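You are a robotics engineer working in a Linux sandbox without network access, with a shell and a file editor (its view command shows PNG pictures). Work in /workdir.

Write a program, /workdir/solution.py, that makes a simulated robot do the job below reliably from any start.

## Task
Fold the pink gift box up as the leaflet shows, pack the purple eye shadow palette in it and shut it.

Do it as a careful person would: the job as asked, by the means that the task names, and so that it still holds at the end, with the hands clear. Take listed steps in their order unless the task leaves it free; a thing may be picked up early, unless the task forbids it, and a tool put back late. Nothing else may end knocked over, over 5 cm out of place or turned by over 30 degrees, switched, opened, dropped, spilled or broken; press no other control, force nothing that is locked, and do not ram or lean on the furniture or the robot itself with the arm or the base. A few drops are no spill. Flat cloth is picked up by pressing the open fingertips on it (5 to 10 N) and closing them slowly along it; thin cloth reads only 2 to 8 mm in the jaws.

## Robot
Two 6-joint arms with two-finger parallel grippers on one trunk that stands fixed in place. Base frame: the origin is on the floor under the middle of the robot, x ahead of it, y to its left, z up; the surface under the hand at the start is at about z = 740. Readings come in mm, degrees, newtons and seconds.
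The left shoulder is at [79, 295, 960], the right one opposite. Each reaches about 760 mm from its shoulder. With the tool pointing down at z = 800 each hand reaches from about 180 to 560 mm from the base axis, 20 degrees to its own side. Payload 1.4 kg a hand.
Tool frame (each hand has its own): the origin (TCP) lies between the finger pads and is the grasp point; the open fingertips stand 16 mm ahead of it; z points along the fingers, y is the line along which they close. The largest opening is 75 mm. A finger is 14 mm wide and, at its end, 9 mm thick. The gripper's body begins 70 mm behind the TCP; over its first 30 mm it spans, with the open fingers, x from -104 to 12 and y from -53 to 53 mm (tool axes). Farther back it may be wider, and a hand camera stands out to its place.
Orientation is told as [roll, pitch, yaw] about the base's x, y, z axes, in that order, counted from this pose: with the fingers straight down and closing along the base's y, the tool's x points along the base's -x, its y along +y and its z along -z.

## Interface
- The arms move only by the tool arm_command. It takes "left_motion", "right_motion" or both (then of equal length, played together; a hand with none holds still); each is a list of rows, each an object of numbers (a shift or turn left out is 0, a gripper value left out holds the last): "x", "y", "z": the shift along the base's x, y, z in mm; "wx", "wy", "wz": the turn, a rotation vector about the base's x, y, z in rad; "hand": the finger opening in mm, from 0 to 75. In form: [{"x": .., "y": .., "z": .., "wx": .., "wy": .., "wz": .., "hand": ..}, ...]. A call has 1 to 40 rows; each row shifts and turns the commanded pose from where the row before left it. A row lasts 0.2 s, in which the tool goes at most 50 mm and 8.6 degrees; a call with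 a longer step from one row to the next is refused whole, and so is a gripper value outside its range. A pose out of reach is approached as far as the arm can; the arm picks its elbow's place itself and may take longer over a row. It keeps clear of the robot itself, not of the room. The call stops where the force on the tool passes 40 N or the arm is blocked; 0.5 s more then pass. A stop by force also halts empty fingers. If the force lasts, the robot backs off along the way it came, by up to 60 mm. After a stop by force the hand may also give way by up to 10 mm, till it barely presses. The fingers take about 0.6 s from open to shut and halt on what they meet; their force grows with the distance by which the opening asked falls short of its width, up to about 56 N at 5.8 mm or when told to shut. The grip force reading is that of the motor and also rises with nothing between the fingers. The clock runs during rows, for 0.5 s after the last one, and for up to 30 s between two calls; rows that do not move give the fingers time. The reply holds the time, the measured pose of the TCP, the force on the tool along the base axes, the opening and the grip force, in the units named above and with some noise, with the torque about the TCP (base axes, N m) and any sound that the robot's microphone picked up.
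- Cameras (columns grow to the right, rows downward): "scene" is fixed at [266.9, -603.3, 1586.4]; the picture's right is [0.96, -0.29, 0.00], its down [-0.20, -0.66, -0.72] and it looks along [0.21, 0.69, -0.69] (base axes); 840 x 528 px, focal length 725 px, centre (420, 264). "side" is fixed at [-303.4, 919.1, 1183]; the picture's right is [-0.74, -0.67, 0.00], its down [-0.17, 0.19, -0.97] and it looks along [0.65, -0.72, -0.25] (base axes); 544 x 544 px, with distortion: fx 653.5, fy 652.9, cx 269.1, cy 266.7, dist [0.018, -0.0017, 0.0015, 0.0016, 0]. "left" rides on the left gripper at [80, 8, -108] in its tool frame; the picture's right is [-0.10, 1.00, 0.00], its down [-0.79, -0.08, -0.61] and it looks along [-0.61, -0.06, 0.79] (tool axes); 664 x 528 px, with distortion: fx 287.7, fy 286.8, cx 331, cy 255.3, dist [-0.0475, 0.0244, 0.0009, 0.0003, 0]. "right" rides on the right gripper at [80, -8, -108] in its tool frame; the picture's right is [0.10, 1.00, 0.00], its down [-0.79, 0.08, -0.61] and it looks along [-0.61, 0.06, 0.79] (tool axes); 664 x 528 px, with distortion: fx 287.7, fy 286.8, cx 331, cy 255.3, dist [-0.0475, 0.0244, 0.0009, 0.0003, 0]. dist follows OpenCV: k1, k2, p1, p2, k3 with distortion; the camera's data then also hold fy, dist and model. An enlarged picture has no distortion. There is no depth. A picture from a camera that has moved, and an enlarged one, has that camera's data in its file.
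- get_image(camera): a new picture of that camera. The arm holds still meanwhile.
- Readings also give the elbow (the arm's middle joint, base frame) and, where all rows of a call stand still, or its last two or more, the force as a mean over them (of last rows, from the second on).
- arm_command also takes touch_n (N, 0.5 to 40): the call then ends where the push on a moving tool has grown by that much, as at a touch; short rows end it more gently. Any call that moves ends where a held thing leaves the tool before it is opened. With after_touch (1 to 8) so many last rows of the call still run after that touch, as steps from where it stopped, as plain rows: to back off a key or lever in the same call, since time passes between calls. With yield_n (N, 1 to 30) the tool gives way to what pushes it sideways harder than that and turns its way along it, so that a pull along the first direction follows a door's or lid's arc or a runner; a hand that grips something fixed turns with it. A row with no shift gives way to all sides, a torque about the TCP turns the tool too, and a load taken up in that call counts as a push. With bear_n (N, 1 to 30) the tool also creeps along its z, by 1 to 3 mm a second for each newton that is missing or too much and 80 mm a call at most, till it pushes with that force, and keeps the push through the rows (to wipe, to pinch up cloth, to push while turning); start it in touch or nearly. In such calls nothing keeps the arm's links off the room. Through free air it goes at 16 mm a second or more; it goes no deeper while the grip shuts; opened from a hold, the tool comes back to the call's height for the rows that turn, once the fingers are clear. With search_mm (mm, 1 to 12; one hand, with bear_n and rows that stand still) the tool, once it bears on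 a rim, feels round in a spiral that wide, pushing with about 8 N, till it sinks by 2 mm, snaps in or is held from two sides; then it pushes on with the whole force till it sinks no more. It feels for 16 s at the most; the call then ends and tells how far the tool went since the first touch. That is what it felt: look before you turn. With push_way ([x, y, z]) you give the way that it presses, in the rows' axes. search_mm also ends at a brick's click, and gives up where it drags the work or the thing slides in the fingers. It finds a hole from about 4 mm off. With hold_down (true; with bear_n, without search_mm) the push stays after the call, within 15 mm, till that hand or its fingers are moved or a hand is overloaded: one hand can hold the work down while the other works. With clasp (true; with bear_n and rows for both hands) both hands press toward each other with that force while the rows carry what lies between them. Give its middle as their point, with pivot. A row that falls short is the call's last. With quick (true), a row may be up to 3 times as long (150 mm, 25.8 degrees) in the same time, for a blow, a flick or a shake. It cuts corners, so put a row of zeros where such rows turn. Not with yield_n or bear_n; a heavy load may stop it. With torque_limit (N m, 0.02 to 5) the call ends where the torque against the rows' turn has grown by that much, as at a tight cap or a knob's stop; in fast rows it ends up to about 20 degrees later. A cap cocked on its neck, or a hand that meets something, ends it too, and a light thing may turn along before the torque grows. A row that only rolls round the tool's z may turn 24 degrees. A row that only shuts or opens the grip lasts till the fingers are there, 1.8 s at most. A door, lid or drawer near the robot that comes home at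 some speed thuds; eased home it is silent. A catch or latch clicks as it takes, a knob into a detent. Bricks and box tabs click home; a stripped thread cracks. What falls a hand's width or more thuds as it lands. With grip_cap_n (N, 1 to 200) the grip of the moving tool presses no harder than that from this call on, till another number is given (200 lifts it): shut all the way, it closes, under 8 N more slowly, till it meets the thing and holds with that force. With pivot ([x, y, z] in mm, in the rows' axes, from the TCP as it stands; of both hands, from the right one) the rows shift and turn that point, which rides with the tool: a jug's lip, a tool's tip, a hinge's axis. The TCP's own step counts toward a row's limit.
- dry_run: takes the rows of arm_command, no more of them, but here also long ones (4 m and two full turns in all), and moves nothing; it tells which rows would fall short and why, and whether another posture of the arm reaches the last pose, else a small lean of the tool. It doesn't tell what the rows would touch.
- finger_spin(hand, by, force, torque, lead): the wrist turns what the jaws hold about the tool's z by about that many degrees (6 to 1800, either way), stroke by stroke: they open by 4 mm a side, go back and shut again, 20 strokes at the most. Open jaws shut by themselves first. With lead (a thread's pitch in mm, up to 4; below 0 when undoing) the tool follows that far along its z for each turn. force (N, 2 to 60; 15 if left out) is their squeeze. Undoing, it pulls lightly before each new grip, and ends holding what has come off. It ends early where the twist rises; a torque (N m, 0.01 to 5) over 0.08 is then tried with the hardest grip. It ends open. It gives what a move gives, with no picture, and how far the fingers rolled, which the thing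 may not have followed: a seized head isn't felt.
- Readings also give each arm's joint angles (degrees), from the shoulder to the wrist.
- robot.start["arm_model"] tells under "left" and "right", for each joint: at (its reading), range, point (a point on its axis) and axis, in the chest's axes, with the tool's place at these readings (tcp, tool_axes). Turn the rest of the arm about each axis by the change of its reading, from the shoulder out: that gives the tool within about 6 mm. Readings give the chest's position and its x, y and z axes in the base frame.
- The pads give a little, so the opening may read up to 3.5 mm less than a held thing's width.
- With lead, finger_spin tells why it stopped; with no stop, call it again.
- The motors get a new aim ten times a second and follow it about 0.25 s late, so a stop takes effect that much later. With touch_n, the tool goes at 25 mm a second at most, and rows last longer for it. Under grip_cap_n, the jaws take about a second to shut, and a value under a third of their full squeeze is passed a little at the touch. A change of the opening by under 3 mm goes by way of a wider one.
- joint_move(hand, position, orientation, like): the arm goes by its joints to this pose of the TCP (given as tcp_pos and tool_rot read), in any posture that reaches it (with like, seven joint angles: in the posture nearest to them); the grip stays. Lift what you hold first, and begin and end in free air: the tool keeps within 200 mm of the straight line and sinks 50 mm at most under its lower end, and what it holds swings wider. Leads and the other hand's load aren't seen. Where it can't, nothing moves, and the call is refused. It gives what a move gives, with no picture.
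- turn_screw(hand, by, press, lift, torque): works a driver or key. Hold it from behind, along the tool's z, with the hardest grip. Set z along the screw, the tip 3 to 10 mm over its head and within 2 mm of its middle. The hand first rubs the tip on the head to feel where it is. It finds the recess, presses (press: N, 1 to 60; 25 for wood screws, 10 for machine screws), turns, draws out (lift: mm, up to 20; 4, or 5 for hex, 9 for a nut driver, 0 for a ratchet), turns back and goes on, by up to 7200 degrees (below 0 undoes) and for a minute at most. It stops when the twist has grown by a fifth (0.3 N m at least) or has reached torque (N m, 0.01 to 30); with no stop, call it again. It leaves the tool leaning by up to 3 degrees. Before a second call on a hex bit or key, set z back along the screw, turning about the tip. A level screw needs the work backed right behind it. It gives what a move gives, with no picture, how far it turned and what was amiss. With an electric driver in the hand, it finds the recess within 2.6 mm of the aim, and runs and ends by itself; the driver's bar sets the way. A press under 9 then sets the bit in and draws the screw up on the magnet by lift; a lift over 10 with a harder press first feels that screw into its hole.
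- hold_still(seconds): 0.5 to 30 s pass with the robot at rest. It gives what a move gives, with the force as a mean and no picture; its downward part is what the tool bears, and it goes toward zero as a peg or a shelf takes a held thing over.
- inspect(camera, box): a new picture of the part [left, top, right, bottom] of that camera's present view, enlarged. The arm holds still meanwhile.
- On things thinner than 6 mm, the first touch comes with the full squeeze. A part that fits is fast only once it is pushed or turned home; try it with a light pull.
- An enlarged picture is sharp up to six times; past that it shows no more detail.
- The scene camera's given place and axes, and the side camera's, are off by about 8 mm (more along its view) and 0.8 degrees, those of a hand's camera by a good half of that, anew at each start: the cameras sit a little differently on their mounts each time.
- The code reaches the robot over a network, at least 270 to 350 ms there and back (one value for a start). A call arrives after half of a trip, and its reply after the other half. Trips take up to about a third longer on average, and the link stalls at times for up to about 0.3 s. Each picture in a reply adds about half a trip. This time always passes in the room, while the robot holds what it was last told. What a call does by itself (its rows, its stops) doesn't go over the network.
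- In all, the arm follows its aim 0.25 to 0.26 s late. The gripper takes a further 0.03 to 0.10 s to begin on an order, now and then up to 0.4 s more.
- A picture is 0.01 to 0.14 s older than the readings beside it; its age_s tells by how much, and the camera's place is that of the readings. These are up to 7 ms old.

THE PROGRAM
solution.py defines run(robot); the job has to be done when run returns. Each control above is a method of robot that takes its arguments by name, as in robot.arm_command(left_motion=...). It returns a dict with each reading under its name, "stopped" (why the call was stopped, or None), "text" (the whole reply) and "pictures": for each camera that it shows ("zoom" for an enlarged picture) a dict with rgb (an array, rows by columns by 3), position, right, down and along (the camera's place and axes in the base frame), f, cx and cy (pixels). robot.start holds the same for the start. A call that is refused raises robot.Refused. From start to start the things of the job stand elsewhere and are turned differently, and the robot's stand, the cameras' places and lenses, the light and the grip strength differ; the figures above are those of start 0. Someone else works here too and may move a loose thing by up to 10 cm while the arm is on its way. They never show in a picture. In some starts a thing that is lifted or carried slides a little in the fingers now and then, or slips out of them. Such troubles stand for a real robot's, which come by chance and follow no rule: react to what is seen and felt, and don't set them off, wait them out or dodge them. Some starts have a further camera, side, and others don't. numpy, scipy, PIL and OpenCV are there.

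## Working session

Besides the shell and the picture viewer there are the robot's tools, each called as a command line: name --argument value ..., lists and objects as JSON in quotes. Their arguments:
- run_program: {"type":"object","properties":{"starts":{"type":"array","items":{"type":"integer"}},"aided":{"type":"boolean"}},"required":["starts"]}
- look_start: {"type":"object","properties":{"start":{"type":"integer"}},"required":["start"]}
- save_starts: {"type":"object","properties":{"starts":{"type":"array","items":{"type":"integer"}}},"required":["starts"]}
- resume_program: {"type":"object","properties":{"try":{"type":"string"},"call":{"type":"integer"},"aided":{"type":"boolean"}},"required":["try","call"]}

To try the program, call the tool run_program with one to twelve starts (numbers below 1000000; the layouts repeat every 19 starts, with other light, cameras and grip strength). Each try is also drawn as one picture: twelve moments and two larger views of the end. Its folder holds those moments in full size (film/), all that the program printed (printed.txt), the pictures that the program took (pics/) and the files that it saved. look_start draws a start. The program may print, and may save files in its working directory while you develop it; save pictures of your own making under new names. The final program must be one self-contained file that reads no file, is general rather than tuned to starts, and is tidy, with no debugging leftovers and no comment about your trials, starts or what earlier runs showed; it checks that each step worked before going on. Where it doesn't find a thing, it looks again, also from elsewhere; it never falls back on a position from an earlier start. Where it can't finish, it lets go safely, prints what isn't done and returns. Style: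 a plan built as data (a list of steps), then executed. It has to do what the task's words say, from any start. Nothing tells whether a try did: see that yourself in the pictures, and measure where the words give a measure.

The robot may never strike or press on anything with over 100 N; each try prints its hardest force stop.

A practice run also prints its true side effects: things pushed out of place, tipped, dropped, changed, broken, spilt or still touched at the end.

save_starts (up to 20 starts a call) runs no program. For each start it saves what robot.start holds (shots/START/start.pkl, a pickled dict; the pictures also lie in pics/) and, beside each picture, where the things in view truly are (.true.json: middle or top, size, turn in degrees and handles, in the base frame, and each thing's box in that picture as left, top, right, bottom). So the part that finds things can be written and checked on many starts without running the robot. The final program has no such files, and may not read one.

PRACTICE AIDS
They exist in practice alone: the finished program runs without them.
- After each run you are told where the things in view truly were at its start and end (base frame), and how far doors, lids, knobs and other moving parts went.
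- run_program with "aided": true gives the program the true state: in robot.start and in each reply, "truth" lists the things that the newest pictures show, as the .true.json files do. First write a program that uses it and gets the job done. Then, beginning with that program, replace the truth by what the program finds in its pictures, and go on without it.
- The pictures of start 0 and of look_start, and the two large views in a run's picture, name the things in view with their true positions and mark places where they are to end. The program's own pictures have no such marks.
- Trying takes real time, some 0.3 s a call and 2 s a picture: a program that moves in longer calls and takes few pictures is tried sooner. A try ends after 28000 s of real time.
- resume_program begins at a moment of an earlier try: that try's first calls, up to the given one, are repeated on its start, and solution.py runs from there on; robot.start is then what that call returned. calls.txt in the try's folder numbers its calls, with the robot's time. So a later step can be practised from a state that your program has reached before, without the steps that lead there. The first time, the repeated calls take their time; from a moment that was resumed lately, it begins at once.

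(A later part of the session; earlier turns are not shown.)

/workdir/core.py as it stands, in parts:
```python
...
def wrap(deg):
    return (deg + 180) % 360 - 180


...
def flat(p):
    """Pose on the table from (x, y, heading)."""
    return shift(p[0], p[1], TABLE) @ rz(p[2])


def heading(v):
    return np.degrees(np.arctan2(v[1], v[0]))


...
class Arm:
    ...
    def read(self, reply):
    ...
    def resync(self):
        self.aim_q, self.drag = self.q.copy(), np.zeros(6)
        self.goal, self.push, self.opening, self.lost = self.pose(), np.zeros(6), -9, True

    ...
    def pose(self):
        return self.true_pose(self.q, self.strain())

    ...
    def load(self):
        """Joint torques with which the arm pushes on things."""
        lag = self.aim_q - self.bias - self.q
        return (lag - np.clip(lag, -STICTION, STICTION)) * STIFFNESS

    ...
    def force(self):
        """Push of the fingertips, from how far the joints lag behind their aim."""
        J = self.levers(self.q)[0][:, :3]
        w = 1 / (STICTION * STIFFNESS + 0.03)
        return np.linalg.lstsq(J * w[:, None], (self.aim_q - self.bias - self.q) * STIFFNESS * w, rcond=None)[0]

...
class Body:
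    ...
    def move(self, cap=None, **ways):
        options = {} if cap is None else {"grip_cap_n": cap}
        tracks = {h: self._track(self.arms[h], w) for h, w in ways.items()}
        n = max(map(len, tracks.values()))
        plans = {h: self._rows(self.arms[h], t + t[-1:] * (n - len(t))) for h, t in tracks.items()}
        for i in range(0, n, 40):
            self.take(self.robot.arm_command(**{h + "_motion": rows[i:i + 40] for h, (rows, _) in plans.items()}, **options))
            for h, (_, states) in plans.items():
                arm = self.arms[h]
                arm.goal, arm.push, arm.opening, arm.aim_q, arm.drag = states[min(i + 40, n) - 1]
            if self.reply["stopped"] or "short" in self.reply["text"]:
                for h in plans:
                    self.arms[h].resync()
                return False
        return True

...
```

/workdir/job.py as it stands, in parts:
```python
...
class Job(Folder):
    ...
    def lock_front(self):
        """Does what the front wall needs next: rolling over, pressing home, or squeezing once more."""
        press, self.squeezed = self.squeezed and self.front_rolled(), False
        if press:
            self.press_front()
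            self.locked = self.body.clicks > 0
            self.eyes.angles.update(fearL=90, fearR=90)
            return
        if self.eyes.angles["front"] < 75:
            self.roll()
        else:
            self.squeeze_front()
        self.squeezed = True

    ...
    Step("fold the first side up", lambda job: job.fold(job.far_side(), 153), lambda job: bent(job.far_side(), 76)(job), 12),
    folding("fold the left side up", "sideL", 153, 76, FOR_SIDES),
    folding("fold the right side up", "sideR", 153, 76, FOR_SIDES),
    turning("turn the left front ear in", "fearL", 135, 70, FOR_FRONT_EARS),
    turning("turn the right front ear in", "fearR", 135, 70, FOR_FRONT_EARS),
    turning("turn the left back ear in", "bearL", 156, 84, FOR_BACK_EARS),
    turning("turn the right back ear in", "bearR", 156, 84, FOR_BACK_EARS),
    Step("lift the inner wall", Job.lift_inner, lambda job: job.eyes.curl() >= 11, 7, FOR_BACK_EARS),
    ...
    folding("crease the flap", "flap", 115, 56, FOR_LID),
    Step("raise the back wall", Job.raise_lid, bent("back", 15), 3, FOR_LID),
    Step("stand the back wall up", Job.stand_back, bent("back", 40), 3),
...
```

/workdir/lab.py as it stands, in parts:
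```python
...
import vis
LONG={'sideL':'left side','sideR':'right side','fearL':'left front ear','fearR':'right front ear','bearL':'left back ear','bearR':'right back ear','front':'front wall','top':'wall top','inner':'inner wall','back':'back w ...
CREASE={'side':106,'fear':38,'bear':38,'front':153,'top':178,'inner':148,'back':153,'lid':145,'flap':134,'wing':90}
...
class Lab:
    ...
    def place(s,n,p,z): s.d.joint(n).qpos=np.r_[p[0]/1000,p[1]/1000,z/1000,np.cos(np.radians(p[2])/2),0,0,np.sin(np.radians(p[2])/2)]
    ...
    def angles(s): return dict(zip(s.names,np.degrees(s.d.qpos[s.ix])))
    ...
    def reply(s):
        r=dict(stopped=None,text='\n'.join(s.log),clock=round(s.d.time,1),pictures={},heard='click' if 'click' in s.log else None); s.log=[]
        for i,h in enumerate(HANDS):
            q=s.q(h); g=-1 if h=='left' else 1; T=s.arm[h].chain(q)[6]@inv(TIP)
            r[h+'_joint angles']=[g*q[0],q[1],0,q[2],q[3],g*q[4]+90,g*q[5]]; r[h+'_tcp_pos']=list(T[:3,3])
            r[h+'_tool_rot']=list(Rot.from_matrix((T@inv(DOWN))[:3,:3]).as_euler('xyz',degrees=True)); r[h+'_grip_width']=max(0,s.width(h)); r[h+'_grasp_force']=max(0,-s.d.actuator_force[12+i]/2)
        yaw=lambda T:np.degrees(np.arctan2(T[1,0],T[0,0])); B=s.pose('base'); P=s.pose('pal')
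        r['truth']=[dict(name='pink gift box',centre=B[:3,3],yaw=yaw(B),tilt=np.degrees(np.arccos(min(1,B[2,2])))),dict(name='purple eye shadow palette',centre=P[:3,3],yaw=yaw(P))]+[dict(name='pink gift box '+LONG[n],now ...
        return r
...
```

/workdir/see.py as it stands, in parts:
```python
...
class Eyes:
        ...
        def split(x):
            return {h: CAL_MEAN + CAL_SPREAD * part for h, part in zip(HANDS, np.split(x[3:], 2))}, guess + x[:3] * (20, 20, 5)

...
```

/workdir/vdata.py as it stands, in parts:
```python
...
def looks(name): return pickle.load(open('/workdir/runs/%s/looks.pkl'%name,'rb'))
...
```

```bash
cd /workdir && cat vis.py track.py
```

```text
from core import *

CARD = 3.0
MIDDLE = vec(0, 45, 0)
LIGHT = vec(-0.15, 0.18, 0.6)


def _panels():
    """Each panel of the blank: its parent, a point and the direction of its crease, and its outline."""
    def whole(*half):
        return list(half) + [(-x, y) for x, y in half[::-1]]
    panels = {
        "base": (None, (0, 0), (1, 0), whole((76.5, -56.6), (76.5, 56.6))),
        "front": ("base", (0, -56.6), (-1, 0), whole((77.8, -99.7), (77.8, -60.5), (76.5, -56.6))),
        "top": ("front", (0, -99.7), (-1, 0), whole((74, -106.3), (74, -99.7))),
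        "inner": ("top", (0, -106.3), (-1, 0), whole((70.7, -146.9), (74, -106.3))),
        "back": ("base", (0, 56.6), (1, 0), whole((76.5, 56.6), (76.5, 99.4))),
        "lid": ("back", (0, 99.4), (1, 0), whole((72.3, 99.4), (72.3, 202.5))),
        "flap": ("lid", (0, 202.5), (1, 0), whole((67, 202.5), (55.2, 236.7)))}
    for k, n in ((1, "R"), (-1, "L")):
        def mirror(*outline):
            return [(k * x, y) for x, y in outline][::k]
        panels["side" + n] = "base", (k * 76.5, 0), (0, -k), mirror((76.5, -53.2), (119.5, -53.2), (119.5, 53.2), (76.5, 53.2))
        panels["fear" + n] = "side" + n, (0, -53.2), (-1, 0), mirror((79.7, -108.8), (107.7, -108.8), (118, -89), (118, -53.2), (79.7, -53.2))
        panels["bear" + n] = "side" + n, (0, 53.2), (1, 0), mirror((79.7, 53.2), (118, 53.2), (118, 83), (107.3, 103.2), (79.7, 103.2))
        panels["wing" + n] = "lid", (k * 72, 0), (0, -k), mirror((72, 105.5), (78, 106.5), (86.3, 112.3), (97, 125), (107, 143.7), (107, 181.8), (72, 195))
        panels["tab" + n] = "inner", (0, 0), (1, 0), mirror((26, -149.9), (58, -149.9), (59.5, -146.9), (24.5, -146.9))
    return panels


PANELS = _panels()
NAMES = list(PANELS)
HINGES = [n for n in NAMES[1:] if not n.startswith("tab")]
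OUTLINES = [np.array(PANELS[n][3], float) for n in NAMES]
SLOTS = [np.array([(k * 24, -52), (k * 60.3, -52), (k * 60.3, -47.8), (k * 24, -47.8)]) for k in (1, -1)]
CORNERS = np.array([[(*outline[min(i, len(outline) - 1)], 0, 1) for i in range(7)] for outline in OUTLINES])
CENTRES = np.array([(*outline.mean(0), CARD / 2, 1) for outline in OUTLINES])


def frames(angles):
    """Pose of each panel in the box's frame."""
    F = {None: np.eye(4)}
    for name, (parent, point, axis, _) in PANELS.items():
        F[name], angle = F[parent], angles.get(name, 0)
        if angle:
            T = rx(angle * axis[0]) if axis[0] else ry(angle * axis[1])
            pivot = vec(*point, CARD / 2)
            T[:3, 3] = pivot - T[:3, :3] @ pivot
            F[name] = F[parent] @ T
    return np.array([F[n] for n in NAMES])


def faces(F):
    """Shifts the panels' poses, given in a camera's frame, to the faces of the card that the camera sees."""
    inside = (F[:, :3, 2] * F[:, :3, 3]).sum(1) < -CARD / 2
    return np.where(inside[:, None, None], F @ shift(z=CARD), F)


def _bounds(outline):
    along = np.roll(outline, -1, 0) - outline
    out = np.c_[along[:, 1], -along[:, 0]] / np.linalg.norm(along, axis=1)[:, None]
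    return out, (out * outline).sum(1) + 0.01


def _rim(step=4):
    """Points along all edges of the panels: panel, place and direction."""
    rows = []
    for i, outline in list(enumerate(OUTLINES)) + [(0, slot) for slot in SLOTS]:
        for a, b in zip(outline, np.roll(outline, -1, 0)):
            length = np.linalg.norm(b - a)
            n = max(1, round(length / step))
            rows += [(i, *(a + u * (b - a)), 0, 1, *(b - a) / length, 0, 0) for u in (np.arange(n) + 0.5) / n]
    rows = np.array(rows)
    return rows[:, 0].astype(int), rows[:, 1:5], rows[:, 5:]


BOUNDS = list(map(_bounds, OUTLINES))
RIM_PANEL, RIM, RIM_WAY = _rim()


def cast(F, rays):
    """Depth and number of the first panel on each ray; F holds the panels' poses in the camera's frame."""
    depth, panel = np.full(len(rays), np.inf), np.full(len(rays), -1)
    for i, (normals, offsets) in enumerate(BOUNDS):
        eye, ways = inv(F[i])[:3, 3], rays @ F[i, :3, :3]
        t = -eye[2] / (ways[:, 2] + 1e-12)
        P = eye[:2] + t[:, None] * ways[:, :2]
        hit = (P @ normals.T < offsets).all(1) & (t > 0) & (t < depth)
        if i == 0:
            hit &= (np.abs(np.abs(P[:, 0]) - 42.15) > 18.15) | (np.abs(P[:, 1] + 49.9) > 2.1)
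        depth[hit], panel[hit] = t[hit], i
    return depth, panel


def sample(layer, uv):
    return cv2.remap(layer, *np.moveaxis(np.float32(uv), -1, 0), cv2.INTER_LINEAR)


class View:
    """A picture with its camera's pose and the layers that tell card, table and palette apart."""
    COARSE = 3

    def __init__(self, picture):
        self.f, self.c = vec(picture["f"], picture.get("fy", picture["f"])), vec(picture["cx"], picture["cy"])
        self.rgb = picture["rgb"]
        if "dist" in picture:
            K = np.array([(self.f[0], 0, self.c[0]), (0, self.f[1], self.c[1]), (0, 0, 1)])
            self.rgb = cv2.undistort(self.rgb, K, vec(*picture["dist"]))
        u, _, v = np.linalg.svd(np.array([picture["right"], picture["down"], picture["along"]], float).T)
        self.pose = shift(*picture["position"])
        self.pose[:3, :3] = u @ v
        smooth = cv2.GaussianBlur(np.float32(self.rgb), (0, 0), 0.7)
        red, green, blue = np.moveaxis(np.log(smooth + 6), -1, 0)
        self.magenta, self.warmth, self.peak = red + blue - 2 * green, red - blue, smooth.max(2)
        self.light = (red + green + blue) / 3
        pink = np.clip((self.magenta - 0.14) / 0.2, -1, 1)
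        sure = np.maximum(ramp(self.peak, 45, 70), ramp(self.magenta, 0.25, 0.35)) * ramp(self.warmth, 0.02, 0.1)
        self.pink = pink * np.where(pink > 0, sure, ramp(self.peak, 60, 85))
        table = (self.pink <= np.percentile(self.pink, 20) + 0.1)
        self.table_magenta, self.table_light = np.median(self.magenta[table]), np.percentile(self.light[table], 70)
        over = self.magenta - self.table_magenta
        card = ramp(over, 0.28, 0.4) * sure - ramp(over, 0.2, 0.08) * ramp(self.peak, 40, 65)
        h, w = np.array(pink.shape) // self.COARSE
        self.card, small = (cv2.resize(np.float32(layer[:h * self.COARSE, :w * self.COARSE]), (w, h), interpolation=cv2.INTER_AREA)
                            for layer in (card, self.light))
        self.shade = small - self.table_light + 2.7
        self.steps = [np.clip(step / 0.25, -1, 1) for step in (small[2:] - small[:-2], small[:, 2:] - small[:, :-2])]

    def project(self, P):
        return self.c + self.f * P[..., :2] / np.maximum(P[..., 2:3], 1)

    def rays(self, uv):
        return np.c_[(uv - self.c) / self.f, np.ones(len(uv))]

    def shades(self, F):
        """How light each panel's visible face should be; F holds their poses in the camera's frame."""
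        normals = F[:, :3, 2] * -np.sign((F[:, :3, 2] * F[:, :3, 3]).sum(1))[:, None]
        return normals @ self.pose[:3, :3].T @ LIGHT

    def likeness(self, panels):
        """How well a coarse drawing of panels that stand so, with their pale cut edges, agrees with the picture."""
        solid = inv(self.pose) @ panels
        F = faces(solid)
        P = np.concatenate([CORNERS @ T.transpose(0, 2, 1) for T in (F, solid, solid @ shift(z=CARD))], 1)
        uv = (self.project(P) + 0.5) / self.COARSE - 0.5
        low = np.clip(uv.min((0, 1)) - 2, 0, np.array(self.card.shape[::-1]) - 4).astype(int)
        high = np.clip(uv.max((0, 1)) + 3, low + 4, self.card.shape[::-1]).astype(int)
        corners, shades = np.int32((uv - low) * 16), self.shades(F) + 2
        lying = (panels[:, 2] * CENTRES).sum(1) < TABLE + 4
        distance = np.linalg.norm((F[:, :3] @ CENTRES[:, :, None])[..., 0], axis=1)
        drawing = np.zeros((high - low)[::-1], np.float32)
        for i in np.argsort(-distance - 1000 * lying):
            if not lying[i] and NAMES[i].startswith(("wing", "flap", "side")):
                cv2.fillConvexPoly(drawing, cv2.convexHull(corners[i, 7:]), -1, shift=4)
            cv2.fillConvexPoly(drawing, corners[i, :7], float(shades[i]), shift=4)
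        part = np.s_[low[1]:high[1], low[0]:high[0]]
        drawn = drawing > 0
        card, off = self.card[part][drawn], np.abs(self.shade[part][drawn] - drawing[drawn])
        score = (card - np.maximum(card, 0) * ramp(off, 0.4, 0.9)).sum() + (0.5 - self.card[part][drawing < 0].clip(0)).sum()
        for steps, a, b in zip(self.steps, (drawing[2:], drawing[:, 2:]), (drawing[:-2], drawing[:, :-2])):
            step = a - b
            y, x = np.nonzero((np.abs(step) > 0.15) & (a > 0) & (b > 0))
            step = np.clip(step[y, x] / 0.35, -1, 1)
            score += (np.maximum(steps[y + low[1], x + low[0]] * step, 0) - 0.25 * np.abs(step)).sum()
        return float(score)

    def edges(self, F, reach, inner=True):
        """Finds the panels' visible edges in the picture: rim points, their normals and how far out along these they lie."""
        P = np.einsum("nij,nj->ni", F[RIM_PANEL], RIM)
        uv = self.project(P)
        k = np.nonzero((P[:, 2] > 15) & (uv > 4).all(1) & (uv < np.array(self.pink.shape[::-1]) - 5).all(1))[0]
        if not len(k):
            return k, uv[k], P[k, 2]
        uv, depth = uv[k], P[k, 2]
        along = self.project(P[k] + 0.1 * np.einsum("nij,nj->ni", F[RIM_PANEL[k]], RIM_WAY[k])) - uv
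        normal = along[:, ::-1] * (1, -1) / (np.linalg.norm(along, axis=1)[:, None] + 1e-9)
        probes = uv + vec(-3, -0.15, 0.15, 3)[:, None, None] * normal
        far, hit = (a.reshape(4, -1) for a in cast(F, self.rays(probes.reshape(-1, 2))))
        shade = self.shades(F)[hit]
        shown = np.abs(far[1:3].min(0) - depth) < 3
        outline = shown & ((hit[0] < 0) == (hit[1] < 0)) & ((hit[2] < 0) == (hit[3] < 0)) & ((hit[1] < 0) != (hit[2] < 0))
        border = inner & (hit >= 0).all(0) & shown & (hit[1] != hit[2]) & (np.abs(shade[0] - shade[3]) > 0.2)
        normal[np.where(outline, hit[0] < 0, shade[0] < shade[3])] *= -1
        keep = outline | border
        k, uv, normal, outline = k[keep], uv[keep], normal[keep], outline[keep, None]
        if not len(k):
            return k, uv, depth[keep]
        out = np.arange(-reach - 3, reach + 3.1, 0.5)
        line = uv[:, None] + out[:, None] * normal[:, None]
        pink = sample(self.pink, line)
        profile = np.where(outline, pink, sample(self.light, line))
        before, after, inside, outside = (np.lib.stride_tricks.sliding_window_view(a, 6, 1).mean(2)[:, part]
                                        for a in (profile, pink) for part in (np.s_[:-7], np.s_[7:]))
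        clear = np.where(outline, (before > 0.35) & (after < -0.35), (before - after > 0.12) & (inside > 0) & (outside > 0))
        merit = np.where(clear, (before - after) * np.where(outline, 1, 3) - 0.3 * np.abs(out[6:-6]) / reach, -9)
        best = merit.argmax(1) + 6
        near = np.take_along_axis(profile, best[:, None] + np.arange(-5, 6), 1)
        high, low = near[:, :3].max(1)[:, None], near[:, -3:].min(1)[:, None]
        offset = out[best] - 2.75 + 0.5 * np.clip((near - low) / (high - low + 1e-6), 0, 1).sum(1)
        found = clear.any(1)
        return k[found], normal[found], ((uv * normal).sum(1) + offset)[found]


def fit(views, model, spread, reaches, inner=True, start=None):
    """Fits the panels' edges to the pictures; model(x) gives the panels' poses in each camera's frame.

    Returns x, its covariance and what each edge point misses, in pixels."""
    x = np.zeros(len(spread)) if start is None else start
    for reach in reaches:
        found = [view.edges(faces(F), reach, inner) for view, F in zip(views, model(x))]
        def misses(x):
            return np.concatenate([(view.project(np.einsum("nij,nj->ni", faces(F)[RIM_PANEL[k]], RIM[k])) * normal).sum(1) - offset
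                                   for view, F, (k, normal, offset) in zip(views, model(x), found)])
        miss = misses(x)
        J = np.array([misses(x + step) - miss for step in np.diag(spread) / 100]).T * 100
        for i in range(4):
            scale = max(0.8, reach / (2 + 2 * i))
            weight = 1 / (1 + (miss / scale) ** 2) / max(1.5, scale) ** 2
            H = J.T @ (J * weight[:, None]) + np.eye(len(x))
            x = x - spread * np.linalg.solve(H, J.T @ (weight * miss) + x / spread)
            miss = misses(x)
    return x, np.linalg.inv(H) * np.outer(spread, spread), miss
from vis import *

CELL, AREA = 4, (0, -400, 900, 600)
LEAST_ANGLE, MOST_ANGLE = -6, 103
PALETTE = vec(48, 27, 18)
PALETTE_CORNERS = PALETTE * [(x, y, z) for x in (-1, 1) for y in (-1, 1) for z in (0, 1)]


def from_above(view, layer, z=TABLE + 2):
    """A layer of a picture as it lies on a level plane."""
    x, y = np.meshgrid(np.arange(AREA[0], AREA[2], CELL), np.arange(AREA[1], AREA[3], CELL))
    P = apply(inv(view.pose), np.dstack([x, y, 0 * x + z]))
    return np.float32(sample(np.float32(layer), view.project(P)) * (P[..., 2] > 20))


def rim_of(place, half):
    """Points around a rectangle that lies at a place."""
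    return apply(flat(place), [(x * half[0], y * half[1], 0) for x, y in product((-1, 0, 1), repeat=2)])[:, :2]


def match(plan, outlines, size):
    """How well a shape, with nothing like it around it, fits at each cell of a plan."""
    shape = np.zeros((2 * size + 1, 2 * size + 1), np.uint8)
    for outline in np.int32((outlines / CELL + size) * 16):
        cv2.fillConvexPoly(shape, outline, 1, shift=4)
    ring = cv2.dilate(shape, np.ones((7, 7))) - shape
    return cv2.matchTemplate(np.pad(plan, size), np.float32((shape - 0.7 * ring) / shape.sum()), cv2.TM_CCORR)


def summit(scores):
    _, best, _, cell = cv2.minMaxLoc(scores)
    return best, vec(*cell) * CELL + AREA[:2]


def climb(merit, place, sizes, centre=(0, 0, 0)):
    """Shifts a place, and turns it about a centre, in ever finer steps while its merit grows."""
    best = merit(place)
    for size in sizes:
        for _ in range(12):
            sway = np.radians(0.5) * apply(rz(place[2] - 90), centre)
            steps = size * np.array([(1, 0, 0), (0, 1, 0), (sway[0], sway[1], 0.5)])
            score, moved = max(((merit(p), p) for p in np.r_[place + steps, place - steps]), key=first)
            if score <= best:
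                break
            best, place = score, moved
    return best, place


def search_table(views, angles, count=1):
    """The likeliest places on the table of the box folded so, each with a score up to 1."""
    plans, found = [from_above(view, view.pink) for view in views], []
    corners = (CORNERS @ frames(angles).transpose(0, 2, 1))[..., :3] - MIDDLE
    for yaw in range(0, 360, 5):
        P, scores = apply(rz(yaw), corners), 0
        for view, plan in zip(views, plans):
            eye = view.pose[:3, 3] - (*CENTRE, TABLE)
            scores = scores + match(plan, eye[:2] + (P[..., :2] - eye[:2]) * eye[2] / (eye[2] - P[..., 2:]), 70)
        score, middle = summit(scores / len(views))
        found.append((score, vec(*middle - apply(rz(yaw), MIDDLE)[:2], wrap(yaw))))
    peaks = [f for i, f in enumerate(found) if f[0] >= max(found[i - 1][0], found[(i + 1) % len(found)][0])]
    return sorted(peaks, key=first, reverse=True)[:count]


def slide(views, place, angles):
    """Moves the box over the table while its drawing gets more like the pictures."""
    F = frames(angles)
    return climb(lambda p: sum(view.likeness(flat(p) @ F) for view in views), place, (12, 5, 2), MIDDLE)


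def curled(curl):
    """How the two creases of the top strip share the inner wall's turn."""
    top = np.interp(curl, (0, 20, 62, 125, 180), (0, 5, 53, 57, 88))
    return {"top": top, "inner": curl - top}


def swing(views, place, angles, expected, moved):
    """Tries the creases at other angles; those that were not worked on need strong evidence to change."""
    B, angles = flat(place), dict(angles)

    def merit(option):
        F = B @ frames({**angles, **option})
        doubt = sum(min(abs(a - expected[n]), 12) * (0.1 if n in moved else 15) for n, a in option.items())
        return sum(view.likeness(F) for view in views) - doubt

    def choose(options):
        kept = [{name: source[name] for name in options[0]} for source in (angles, expected)]
        angles.update(max(kept + options, key=merit))

    if "front" in moved:
        choose([{"front": a, **curled(curl)} for a in range(0, 97, 6) for curl in range(0, 181, 12)])
    if "lid" in moved:
        choose([{"back": a, "lid": b} for a in range(0, 97, 6) for b in range(0, 97, 8)])
    for name in sorted(HINGES, key=lambda n: n not in moved):
        if name == "inner":
            choose([curled(curl) for curl in range(0, 185, 3)])
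        elif name != "top":
            choose([{name: a} for a in range(LEAST_ANGLE, MOST_ANGLE, 3 if name in moved else 6)])
    return angles


def refine(views, place, angles, moved):
    """Fits the place, and the angles of the creases that have been bent, to the pictures' edges."""
    eyes = [inv(view.pose) for view in views]
    loose = [name for name in HINGES if name != "top" and (name in moved or angles[name])]

    def state(x):
        return place + x[:3], {**angles, **{name: angles[name] + change for name, change in zip(loose, x[3:])}}

    def model(x):
        shifted, turned = state(x)
        F, nods = flat(shifted) @ frames(turned), x[3 + len(loose):].reshape(-1, 2)
        return [twist(np.r_[0, 0, 0, nod, 0]) @ eye @ F for eye, nod in zip(eyes, nods)]

    spread = np.r_[4, 4, 2, [3 if name in moved else 1.5 for name in loose], [0.05] * 2 * len(views)]
    return state(fit(views, model, spread, (7, 4, 3))[0])


def silhouette(view, outlines):
    """The pixels that convex pieces cover, given by their corners in the base frame."""
    drawn = np.zeros(view.pink.shape, np.uint8)
    for corners in np.clip(view.project(apply(inv(view.pose), outlines)), -9999, 9999):
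        cv2.fillConvexPoly(drawn, cv2.convexHull(np.int32(corners * 16)), 1, shift=4)
    return drawn


def agreement(views, place, angles):
    """The share of the box's drawing and of the pink around it in which the two agree."""
    F, both, either = flat(place) @ frames(angles), 0, 1
    for view in views:
        drawn = silhouette(view, ((CORNERS + (0, 0, CARD / 2, 0)) @ F.transpose(0, 2, 1))[..., :3])
        near = cv2.dilate(drawn, np.ones((int(view.f[0] / 10),) * 2))
        both += ((view.pink > 0.5) & (drawn > 0)).sum()
        either += np.where(drawn, np.abs(view.pink) > 0.5, (view.pink > 0.5) & (near > 0)).sum()
    return both / either


def track(views, place, expected, moved):
    """How well the box can be fitted to the pictures from a guess, with its place and angles."""
    angles = expected
    for _ in range(3):
        place = slide(views, place, angles)[1]
        before, angles = angles, swing(views, place, angles, expected, moved)
        if max(abs(angles[name] - before[name]) for name in HINGES) < 10:
            break
    place, angles = refine(views, place, angles, moved)
    return agreement(views, place, angles), place, angles


def align(view, place, spread, reaches):
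    """The correction of a camera's pose that a picture of the flat blank asks for, with its covariance."""
    F = inv(view.pose) @ flat(place) @ frames({})
    x, covariance, miss = fit([view], lambda x: [inv(twist(x)) @ F], np.repeat(spread, 3), reaches, inner=False)
    good = len(miss) > 50 and np.mean(np.minimum(miss ** 2, 4)) < 0.5
    return (twist(x), covariance) if good else (None, None)


class TableView:
    """What a wide picture shows of the palette and of the bare table, by colours measured against the table's."""

    def __init__(self, view):
        self.view = view
        plans = [from_above(view, layer) for layer in (view.magenta, view.warmth, view.light, view.peak)]
        x, y = (CENTRE - (0, 150) - AREA[:2]).astype(int) // CELL
        magenta, warmth, light, peak = (plan[y - 40:y + 40, x - 15:x + 45] for plan in plans)
        table = (magenta < 0.1) & (warmth > 0.05) & (peak > 70)
        self.sees_table = table.sum() > 50
        usual = [np.median(layer[table]) if self.sees_table else 0 for layer in (magenta, warmth, light)]
        magenta, warmth, light = view.magenta - usual[0], view.warmth - usual[1], view.light - usual[2]
        self.purple = ramp(magenta, 0.12, 0.25) * ramp(warmth, 0.1, 0.02) * ramp(warmth, -0.34, -0.27)
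        self.purple *= ramp(light + 2 * warmth, -0.6, -0.8) * ramp(light, -0.25, -0.45) * ramp(view.peak, 15, 30)
        bare = (np.abs(magenta) < 0.1) & (np.abs(warmth) < 0.11) & (np.abs(light) < 0.6)
        self.ground = bare | ((view.pink > 0) & (light > -0.5))
        self.coloured = (magenta > 0.1) & (view.peak > 50)

    def covered(self, place, floor=0):
        return silhouette(self.view, [apply(flat(place) @ shift(z=floor), PALETTE_CORNERS)])

    def find_palette(self):
        """The place of a dark purple block with table or card around it, if there is one."""
        plan, found = from_above(self.view, self.purple - 0.5 * self.ground, TABLE + PALETTE[2]), []
        for yaw in range(0, 180, 10):
            score, middle = summit(match(plan, apply(rz(yaw), [PALETTE_CORNERS[[0, 2, 6, 4]]])[..., :2], 20))
            found.append((score, vec(*middle, yaw)))
        mask = cv2.GaussianBlur(self.purple, (0, 0), 1) - 0.3
        place = climb(lambda p: mask[self.covered(p) > 0].sum(), max(found, key=first)[1], (6, 3, 1))[1]
        inside = self.covered(place)
        if not self.sees_table or inside.sum() < 200:
            return None
        around = cv2.dilate(inside, np.ones((int(np.sqrt(inside.sum()) / 2) + 3,) * 2)) > inside
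        return place if self.purple[inside > 0].mean() > 0.42 and self.ground[around].mean() > 0.5 else None

    def palette_share(self, place):
        """How much of a palette that lay in the box at this place shows purple."""
        inside = self.covered(place, CARD) > 0
        return self.purple[inside].sum() / max(1, inside.sum())

    def room(self, palette):
        """Plans of the distance to anything but bare table, and to anything beyond the workplace that may be tall."""
        bare = self.ground | (cv2.dilate(self.covered(palette), np.ones((15, 15))) > 0)
        free, low = (cv2.medianBlur(np.uint8(from_above(self.view, mask) > 0.5), 5) for mask in (bare, bare | self.coloured))
        low[:, :int(CENTRE[0] + 100 - AREA[0]) // CELL] = 1
        return [CELL * cv2.distanceTransform(plan, cv2.DIST_L2, 5) for plan in (free, low)]
```

```bash
cd /workdir && cp dev.py old/ctx12/dev_old.py && cat > dev.py <<'EOF'
from job import *
import pickle,time
np.set_printoptions(suppress=True,precision=1,linewidth=170)
SHORT={'pink gift box':'box','purple eye shadow palette':'pal','left side':'sideL','right side':'sideR','left front ear':'fearL','right front ear':'fearR','left back ear':'bearL','right back ear':'bearR','front wall':'front','wall top':'top','inner wall':'inner','back wall':'back','lid':'lid','lid flap':'flap','left lid wing':'wingL','right lid wing':'wingR','folded lilac t-shirt':'shirt'}
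class Spy:
    """wraps the robot and keeps the newest truth"""
    def __init__(s,robot): s._r=robot; s.start=robot.start; s.Refused=robot.Refused; s.T={}; s.clock=0; s.calls=0; s.states={}; s.log={}; s.job=None; s.looks=[]; s.pics=[]; s.note(robot.start)
    def note(s,r):
        s.clock=r.get('clock',s.clock)
        for t in r.get('truth',[])[::-1]:
            n=SHORT.get(t['name']) or SHORT.get(t['name'].replace('pink gift box ',''))
            if n: s.T[n]=dict(t,at=s.clock)
    def __getattr__(s,n):
        def f(**k):
            r=getattr(s._r,n)(**k); s.note(r); s.calls+=1; s.log[s.calls]=(n,{a:b for a,b in r.items() if a not in('pictures','truth')},{m:t['now'] for m,t in s.T.items() if 'now' in t and t['at']==s.clock})
            extra=[l[:130] for l in r['text'].split('\n') if l and not l.startswith(('left_','right_','chest','clock')) and 'joints allow' not in l and 'stops so far' not in l and 'held thing' not in l] if n=='arm_command' else 0
            if extra: say('   NOTE',s.calls,extra)
            return r
        return f
    def snap(s):
        j=s.job; s.states[s.calls]=pickle.dumps(({h:j.arms[h].__dict__ for h in HANDS},{k:v for k,v in j.eyes.__dict__.items() if k not in('body','robot','arms','views')},s.T,{k:v for k,v in j.__dict__.items() if k not in('body','eyes','arms')},j.body.clicks))
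    def box(s,n='box'): b=s.T[n]; return vec(*b['centre'][:2],b['yaw'])
    def ang(s,*ns): return ' '.join('%s=%s%s'%(n,s.T[n]['now'] if n in s.T else None,'' if n in s.T and s.T[n]['at']==s.clock else '?') for n in ns)
LINES=[]
def say(*a): LINES.append(' '.join(map(str,a))); (ECHO and print(*a))
ECHO=False
def unflat(T): return vec(T[0,3],T[1,3],heading(T[:2,0]))
def pack(v): return (cv2.imencode('.jpg',v.rgb,[1,94,cv2.IMWRITE_JPEG_SAMPLING_FACTOR,cv2.IMWRITE_JPEG_SAMPLING_FACTOR_444])[1],v.f,v.c,v.pose)
class Watch(Eyes):
    """the real eyes, with a record of what they saw"""
    W=np.eye(4)
    def calibrate(s):
        r=super().calibrate()
        if 'box' in s.robot.T: s.W=flat(s.box)@inv(flat(s.robot.box()))
        return r
    def true(s,n='box'): return unflat(s.W@flat(s.robot.box(n))) if n in s.robot.T else np.full(3,np.nan)
    def record(s,kind,views,**k):
        r=s.robot; r.looks.append(dict(kind=kind,call=r.calls,views=[pack(v) for v in views],box=s.true(),palette=s.true('pal'),angles={n:r.T[n]['now'] for n in HINGES if n in r.T},before=(s.box,dict(s.angles)),moved=set(s.moved),**k))
    def view(s,camera):
        v=super().view(camera)
        if not s.__dict__.get('surveying'): s.record(camera,[v])
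        return v
    def show(s,tag,views,fit):
        s.record('fit',views,fit=fit); r=s.robot; q,place,angles=fit; t={n:r.T[n]['now'] for n in HINGES if n in r.T}
        d=place-s.true(); d[2]=wrap(d[2])
        bad=['%s %.0f/%.0f'%(n,angles[n],t.get(n,np.nan)) for n in HINGES if n in s.moved or abs(angles[n]-t.get(n,angles[n]))>6]
        say('   FIT',r.calls,'t=%d'%r.clock,'q %.2f'%q,place.round(),'err',d.round(1),', '.join(bad))
class Dev(Job):
    def measure_arms(s):
        s.eyes.surveying=True
        try: super().measure_arms()
        finally: s.eyes.surveying=False
    def look(s,palette=False):
        super().look(palette); e=s.eyes
        if not s.measured: say('   BLANK',e.box.round(),'err',(e.box-e.true()).round())
        if palette: say('   PAL',e.palette.round(),'true',e.true('pal').round())
    def show(s,tag,hand=None,H=None,*names):
        r=s.body.robot
        if tag=='LOOK': return r.snap()
        if isinstance(hand,str) and hand=='lid':
            return say('  ',r.calls,tag,*['%s %s F%s'%(h[0],(inv(H)@s.arms[h].pose())[:3,3].round(),(H[:3,:3].T@s.arms[h].force()).round()) for h in HANDS],r.ang('back','lid','flap','wingL','wingR'))
        if not(isinstance(hand,str) and hand in HANDS): return say(r.calls,tag,hand,*([H,*names] if H is not None else []))
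        a=s.arms[hand]; T=inv(H)@a.pose()
        say('  ',r.calls,tag,T[:3,3].round(),'tilt %.0f'%np.degrees(np.arcsin(T[0,2])),'F',(H[:3,:3].T@a.force()).round(),'w %.1f g %.0f'%(a.width,s.body.reply[hand+'_grasp_force']),r.ang(*names+(('top','front') if 'inner' in names else ())).replace('fear','f').replace('side','s'))
def session(f,eyes_class=None):
    def run(robot):
        robot=Spy(robot); body=Body(robot); eyes=(eyes_class or Watch)(body); robot.job=job=Dev(body,eyes)
        if robot.start['clock']>0:
            name,call=open('/workdir/resume.txt').read().split(); robot.calls=int(call)
            robot.states={k:v for k,v in pickle.load(open('/workdir/runs/%s/states.pkl'%name,'rb')).items() if k<=robot.calls}
            a,e,T,j,body.clicks=pickle.loads(robot.states[robot.calls]); eyes.__dict__.update(e); job.__dict__.update(j); robot.T={**T,**robot.T}
            robot.start=dict(robot.start,pictures=pickle.load(open('/workdir/runs/%s/lens.pkl'%name,'rb')))
            for h in HANDS:
                arm=body.arms[h]; q=arm.q.copy(); arm.__dict__.update(a[h])
                if np.abs(q-arm.q).max()>.5: say('replay differs',h,q-arm.q); arm.read(robot.start); arm.resync()
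        pickle.dump({h:{k:v for k,v in p.items() if k!='rgb'} for h,p in robot.start['pictures'].items()},open('lens.pkl','wb'))
        try: f(job)
        except Trouble as e: print('TROUBLE',e)
        except Exception:
            import traceback; print(traceback.format_exc()[-900:])
        finally:
            for n,x in(('states',robot.states),('log',robot.log),('looks',robot.looks)): pickle.dump(x,open(n+'.pkl','wb'))
            open('say.txt','w').write('\n'.join(LINES)+'\n')
    return run
EOF
cat ghost.py; cat labjob.py; cat /tmp/l1.py; ls old old/ctx12
```

```text
"""kinematic rehearsal of the skills (development only)"""
from dev import *
ST=pickle.load(open('/workdir/shots/10/start.pkl','rb'))
class R0:
    start=ST; Refused=Trouble; calls=0
    class T0(dict):
        def __missing__(s,k): return {'now':0}
    T=T0()
    def box(s): return vec(0,0,0)
    def dry_run(s,**k): return dict(text='')
class Ghost(Body):
    def move(s,cap=None,**ways):
        for h,w in ways.items():
            arm=s.arms[h]; _,st=s._rows(arm,s._track(arm,w))
            for T,_,_,want,_ in st:
                m=np.minimum(want-Q_LOW,Q_HIGH-want); k=m.argmin()
                if m[k]<s.least[0]: s.least=(m[k],h[0]+str(k+1))
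            arm.goal,arm.push,arm.opening,arm.aim_q,arm.drag=st[-1]; arm.q=arm.plan(arm.goal,arm.push)[0]; arm.width=s.w
        return True
    def wait(s,t): pass
    def settle(s,*a,**k): pass
class G(Job):
    def travel(s,hand,T,opening=None):
        s.route(hand,T,opening); arm=s.arms[hand]; arm.goal=T; arm.push=np.zeros(6); arm.aim_q=arm.q=arm.plan(T,arm.push)[0]
        if arm.q is None: raise Trouble('x')
def rehearse(act,box,ang,w=56,pal=None,cal=None):
    b=Ghost(R0()); b.least=(99,''); b.w=w; e=Eyes(b); e.box=vec(*box); e.angles=ang; e.palette=pal; j=G(b,e)
    for h in HANDS:
        if cal: b.arms[h].cal=cal[h]
        b.arms[h].goal=REST[h]
    try: act(j)
    except Trouble as x: return -9,str(x)[:9]
    return b.least
def table(name,act,p,ang,xs=(-20,0,20),ys=(-25,0,25),yaws=(-10,0,10),**k):
    print(name,p,'rows y',ys,'groups yaw',yaws,'cols x',xs)
    for dy in ys: print('  ',' | '.join(' '.join('%3.0f%-2s'%(lambda r:(r[0],r[1] if r[0]>-9 else '--'))(rehearse(act,p+vec(dx,dy,dw),ang,**k)) for dx in xs) for dw in yaws))
import sys; sys.path.insert(0,'/workdir')
import dev; from dev import *; from lab import Lab
dev.ECHO=True
class T2(Truth):
    def base(s): return flat(s.box)
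    def look(s,*moved): s.tell(); say('   LOOK t=%d'%s.robot.clock,s.robot.box().round(),' '.join('%s=%.0f'%(n,s.angle(n)) for n in moved))
    def find_blank(s,*a): s.tell(); return True
def lab(box,ang={},pal=(440,-57,33),err=0,seed=0,**k):
    sim=Lab(box,ang,**k); sim.place('pal',pal,749); sim.start=sim.reply(); robot=Spy(sim); body=Body(robot); rs=np.random.RandomState(seed)
    for a in body.arms.values():
        a.cal=np.zeros(25); a.cal[12:15]=rs.randn(3)*err; a.resync(); a.lost=False; a.opening=75
    job=Dev(body,T2(body)); job.eyes.tell(); return sim,job
import sys; sys.path.insert(0,'/workdir')
import dev; from dev import *; from lab import Lab
dev.ECHO=True
class T2(Truth):
    def base(s): return flat(s.box)
    def look(s,*moved): s.tell(); say('   LOOK t=%d'%s.robot.clock,s.robot.box().round(),' '.join('%s=%.0f'%(n,s.angle(n)) for n in moved))
    def find_blank(s,*a): s.tell(); return True
def lab(box,ang={},pal=(440,-57,33),err=0,seed=0):
    sim=Lab(box,ang); sim.place('pal',pal,749); sim.start=sim.reply(); robot=Spy(sim); body=Body(robot); rs=np.random.RandomState(seed)
    for a in body.arms.values():
        a.cal=np.zeros(25); a.cal[12:15]=rs.randn(3)*err; a.resync(); a.lost=False; a.opening=75
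    job=Dev(body,T2(body)); job.eyes.tell(); return sim,job
if __name__=='__main__':
    sim,job=lab((454,136,-83)); print([job.arms[h].margin(REST[h]) for h in HANDS],[(REST[h]@job.arms[h].mount)[:3,2:] .T for h in HANDS])
    execute(job,PLAN[:2]); job.surveyed=True; print(execute(job,PLAN[3:]))
old:
core.py
ctx12
dev.py
job.py
see.py
skills.py
skills_ctx10.py
v046
vis.py
vis_ctx10.py
vis_ctx12.py

old/ctx12:
core.py
dev.py
dev_old.py
ghost.py
job.py
see.py
skills.py
track.py
vis.py
```

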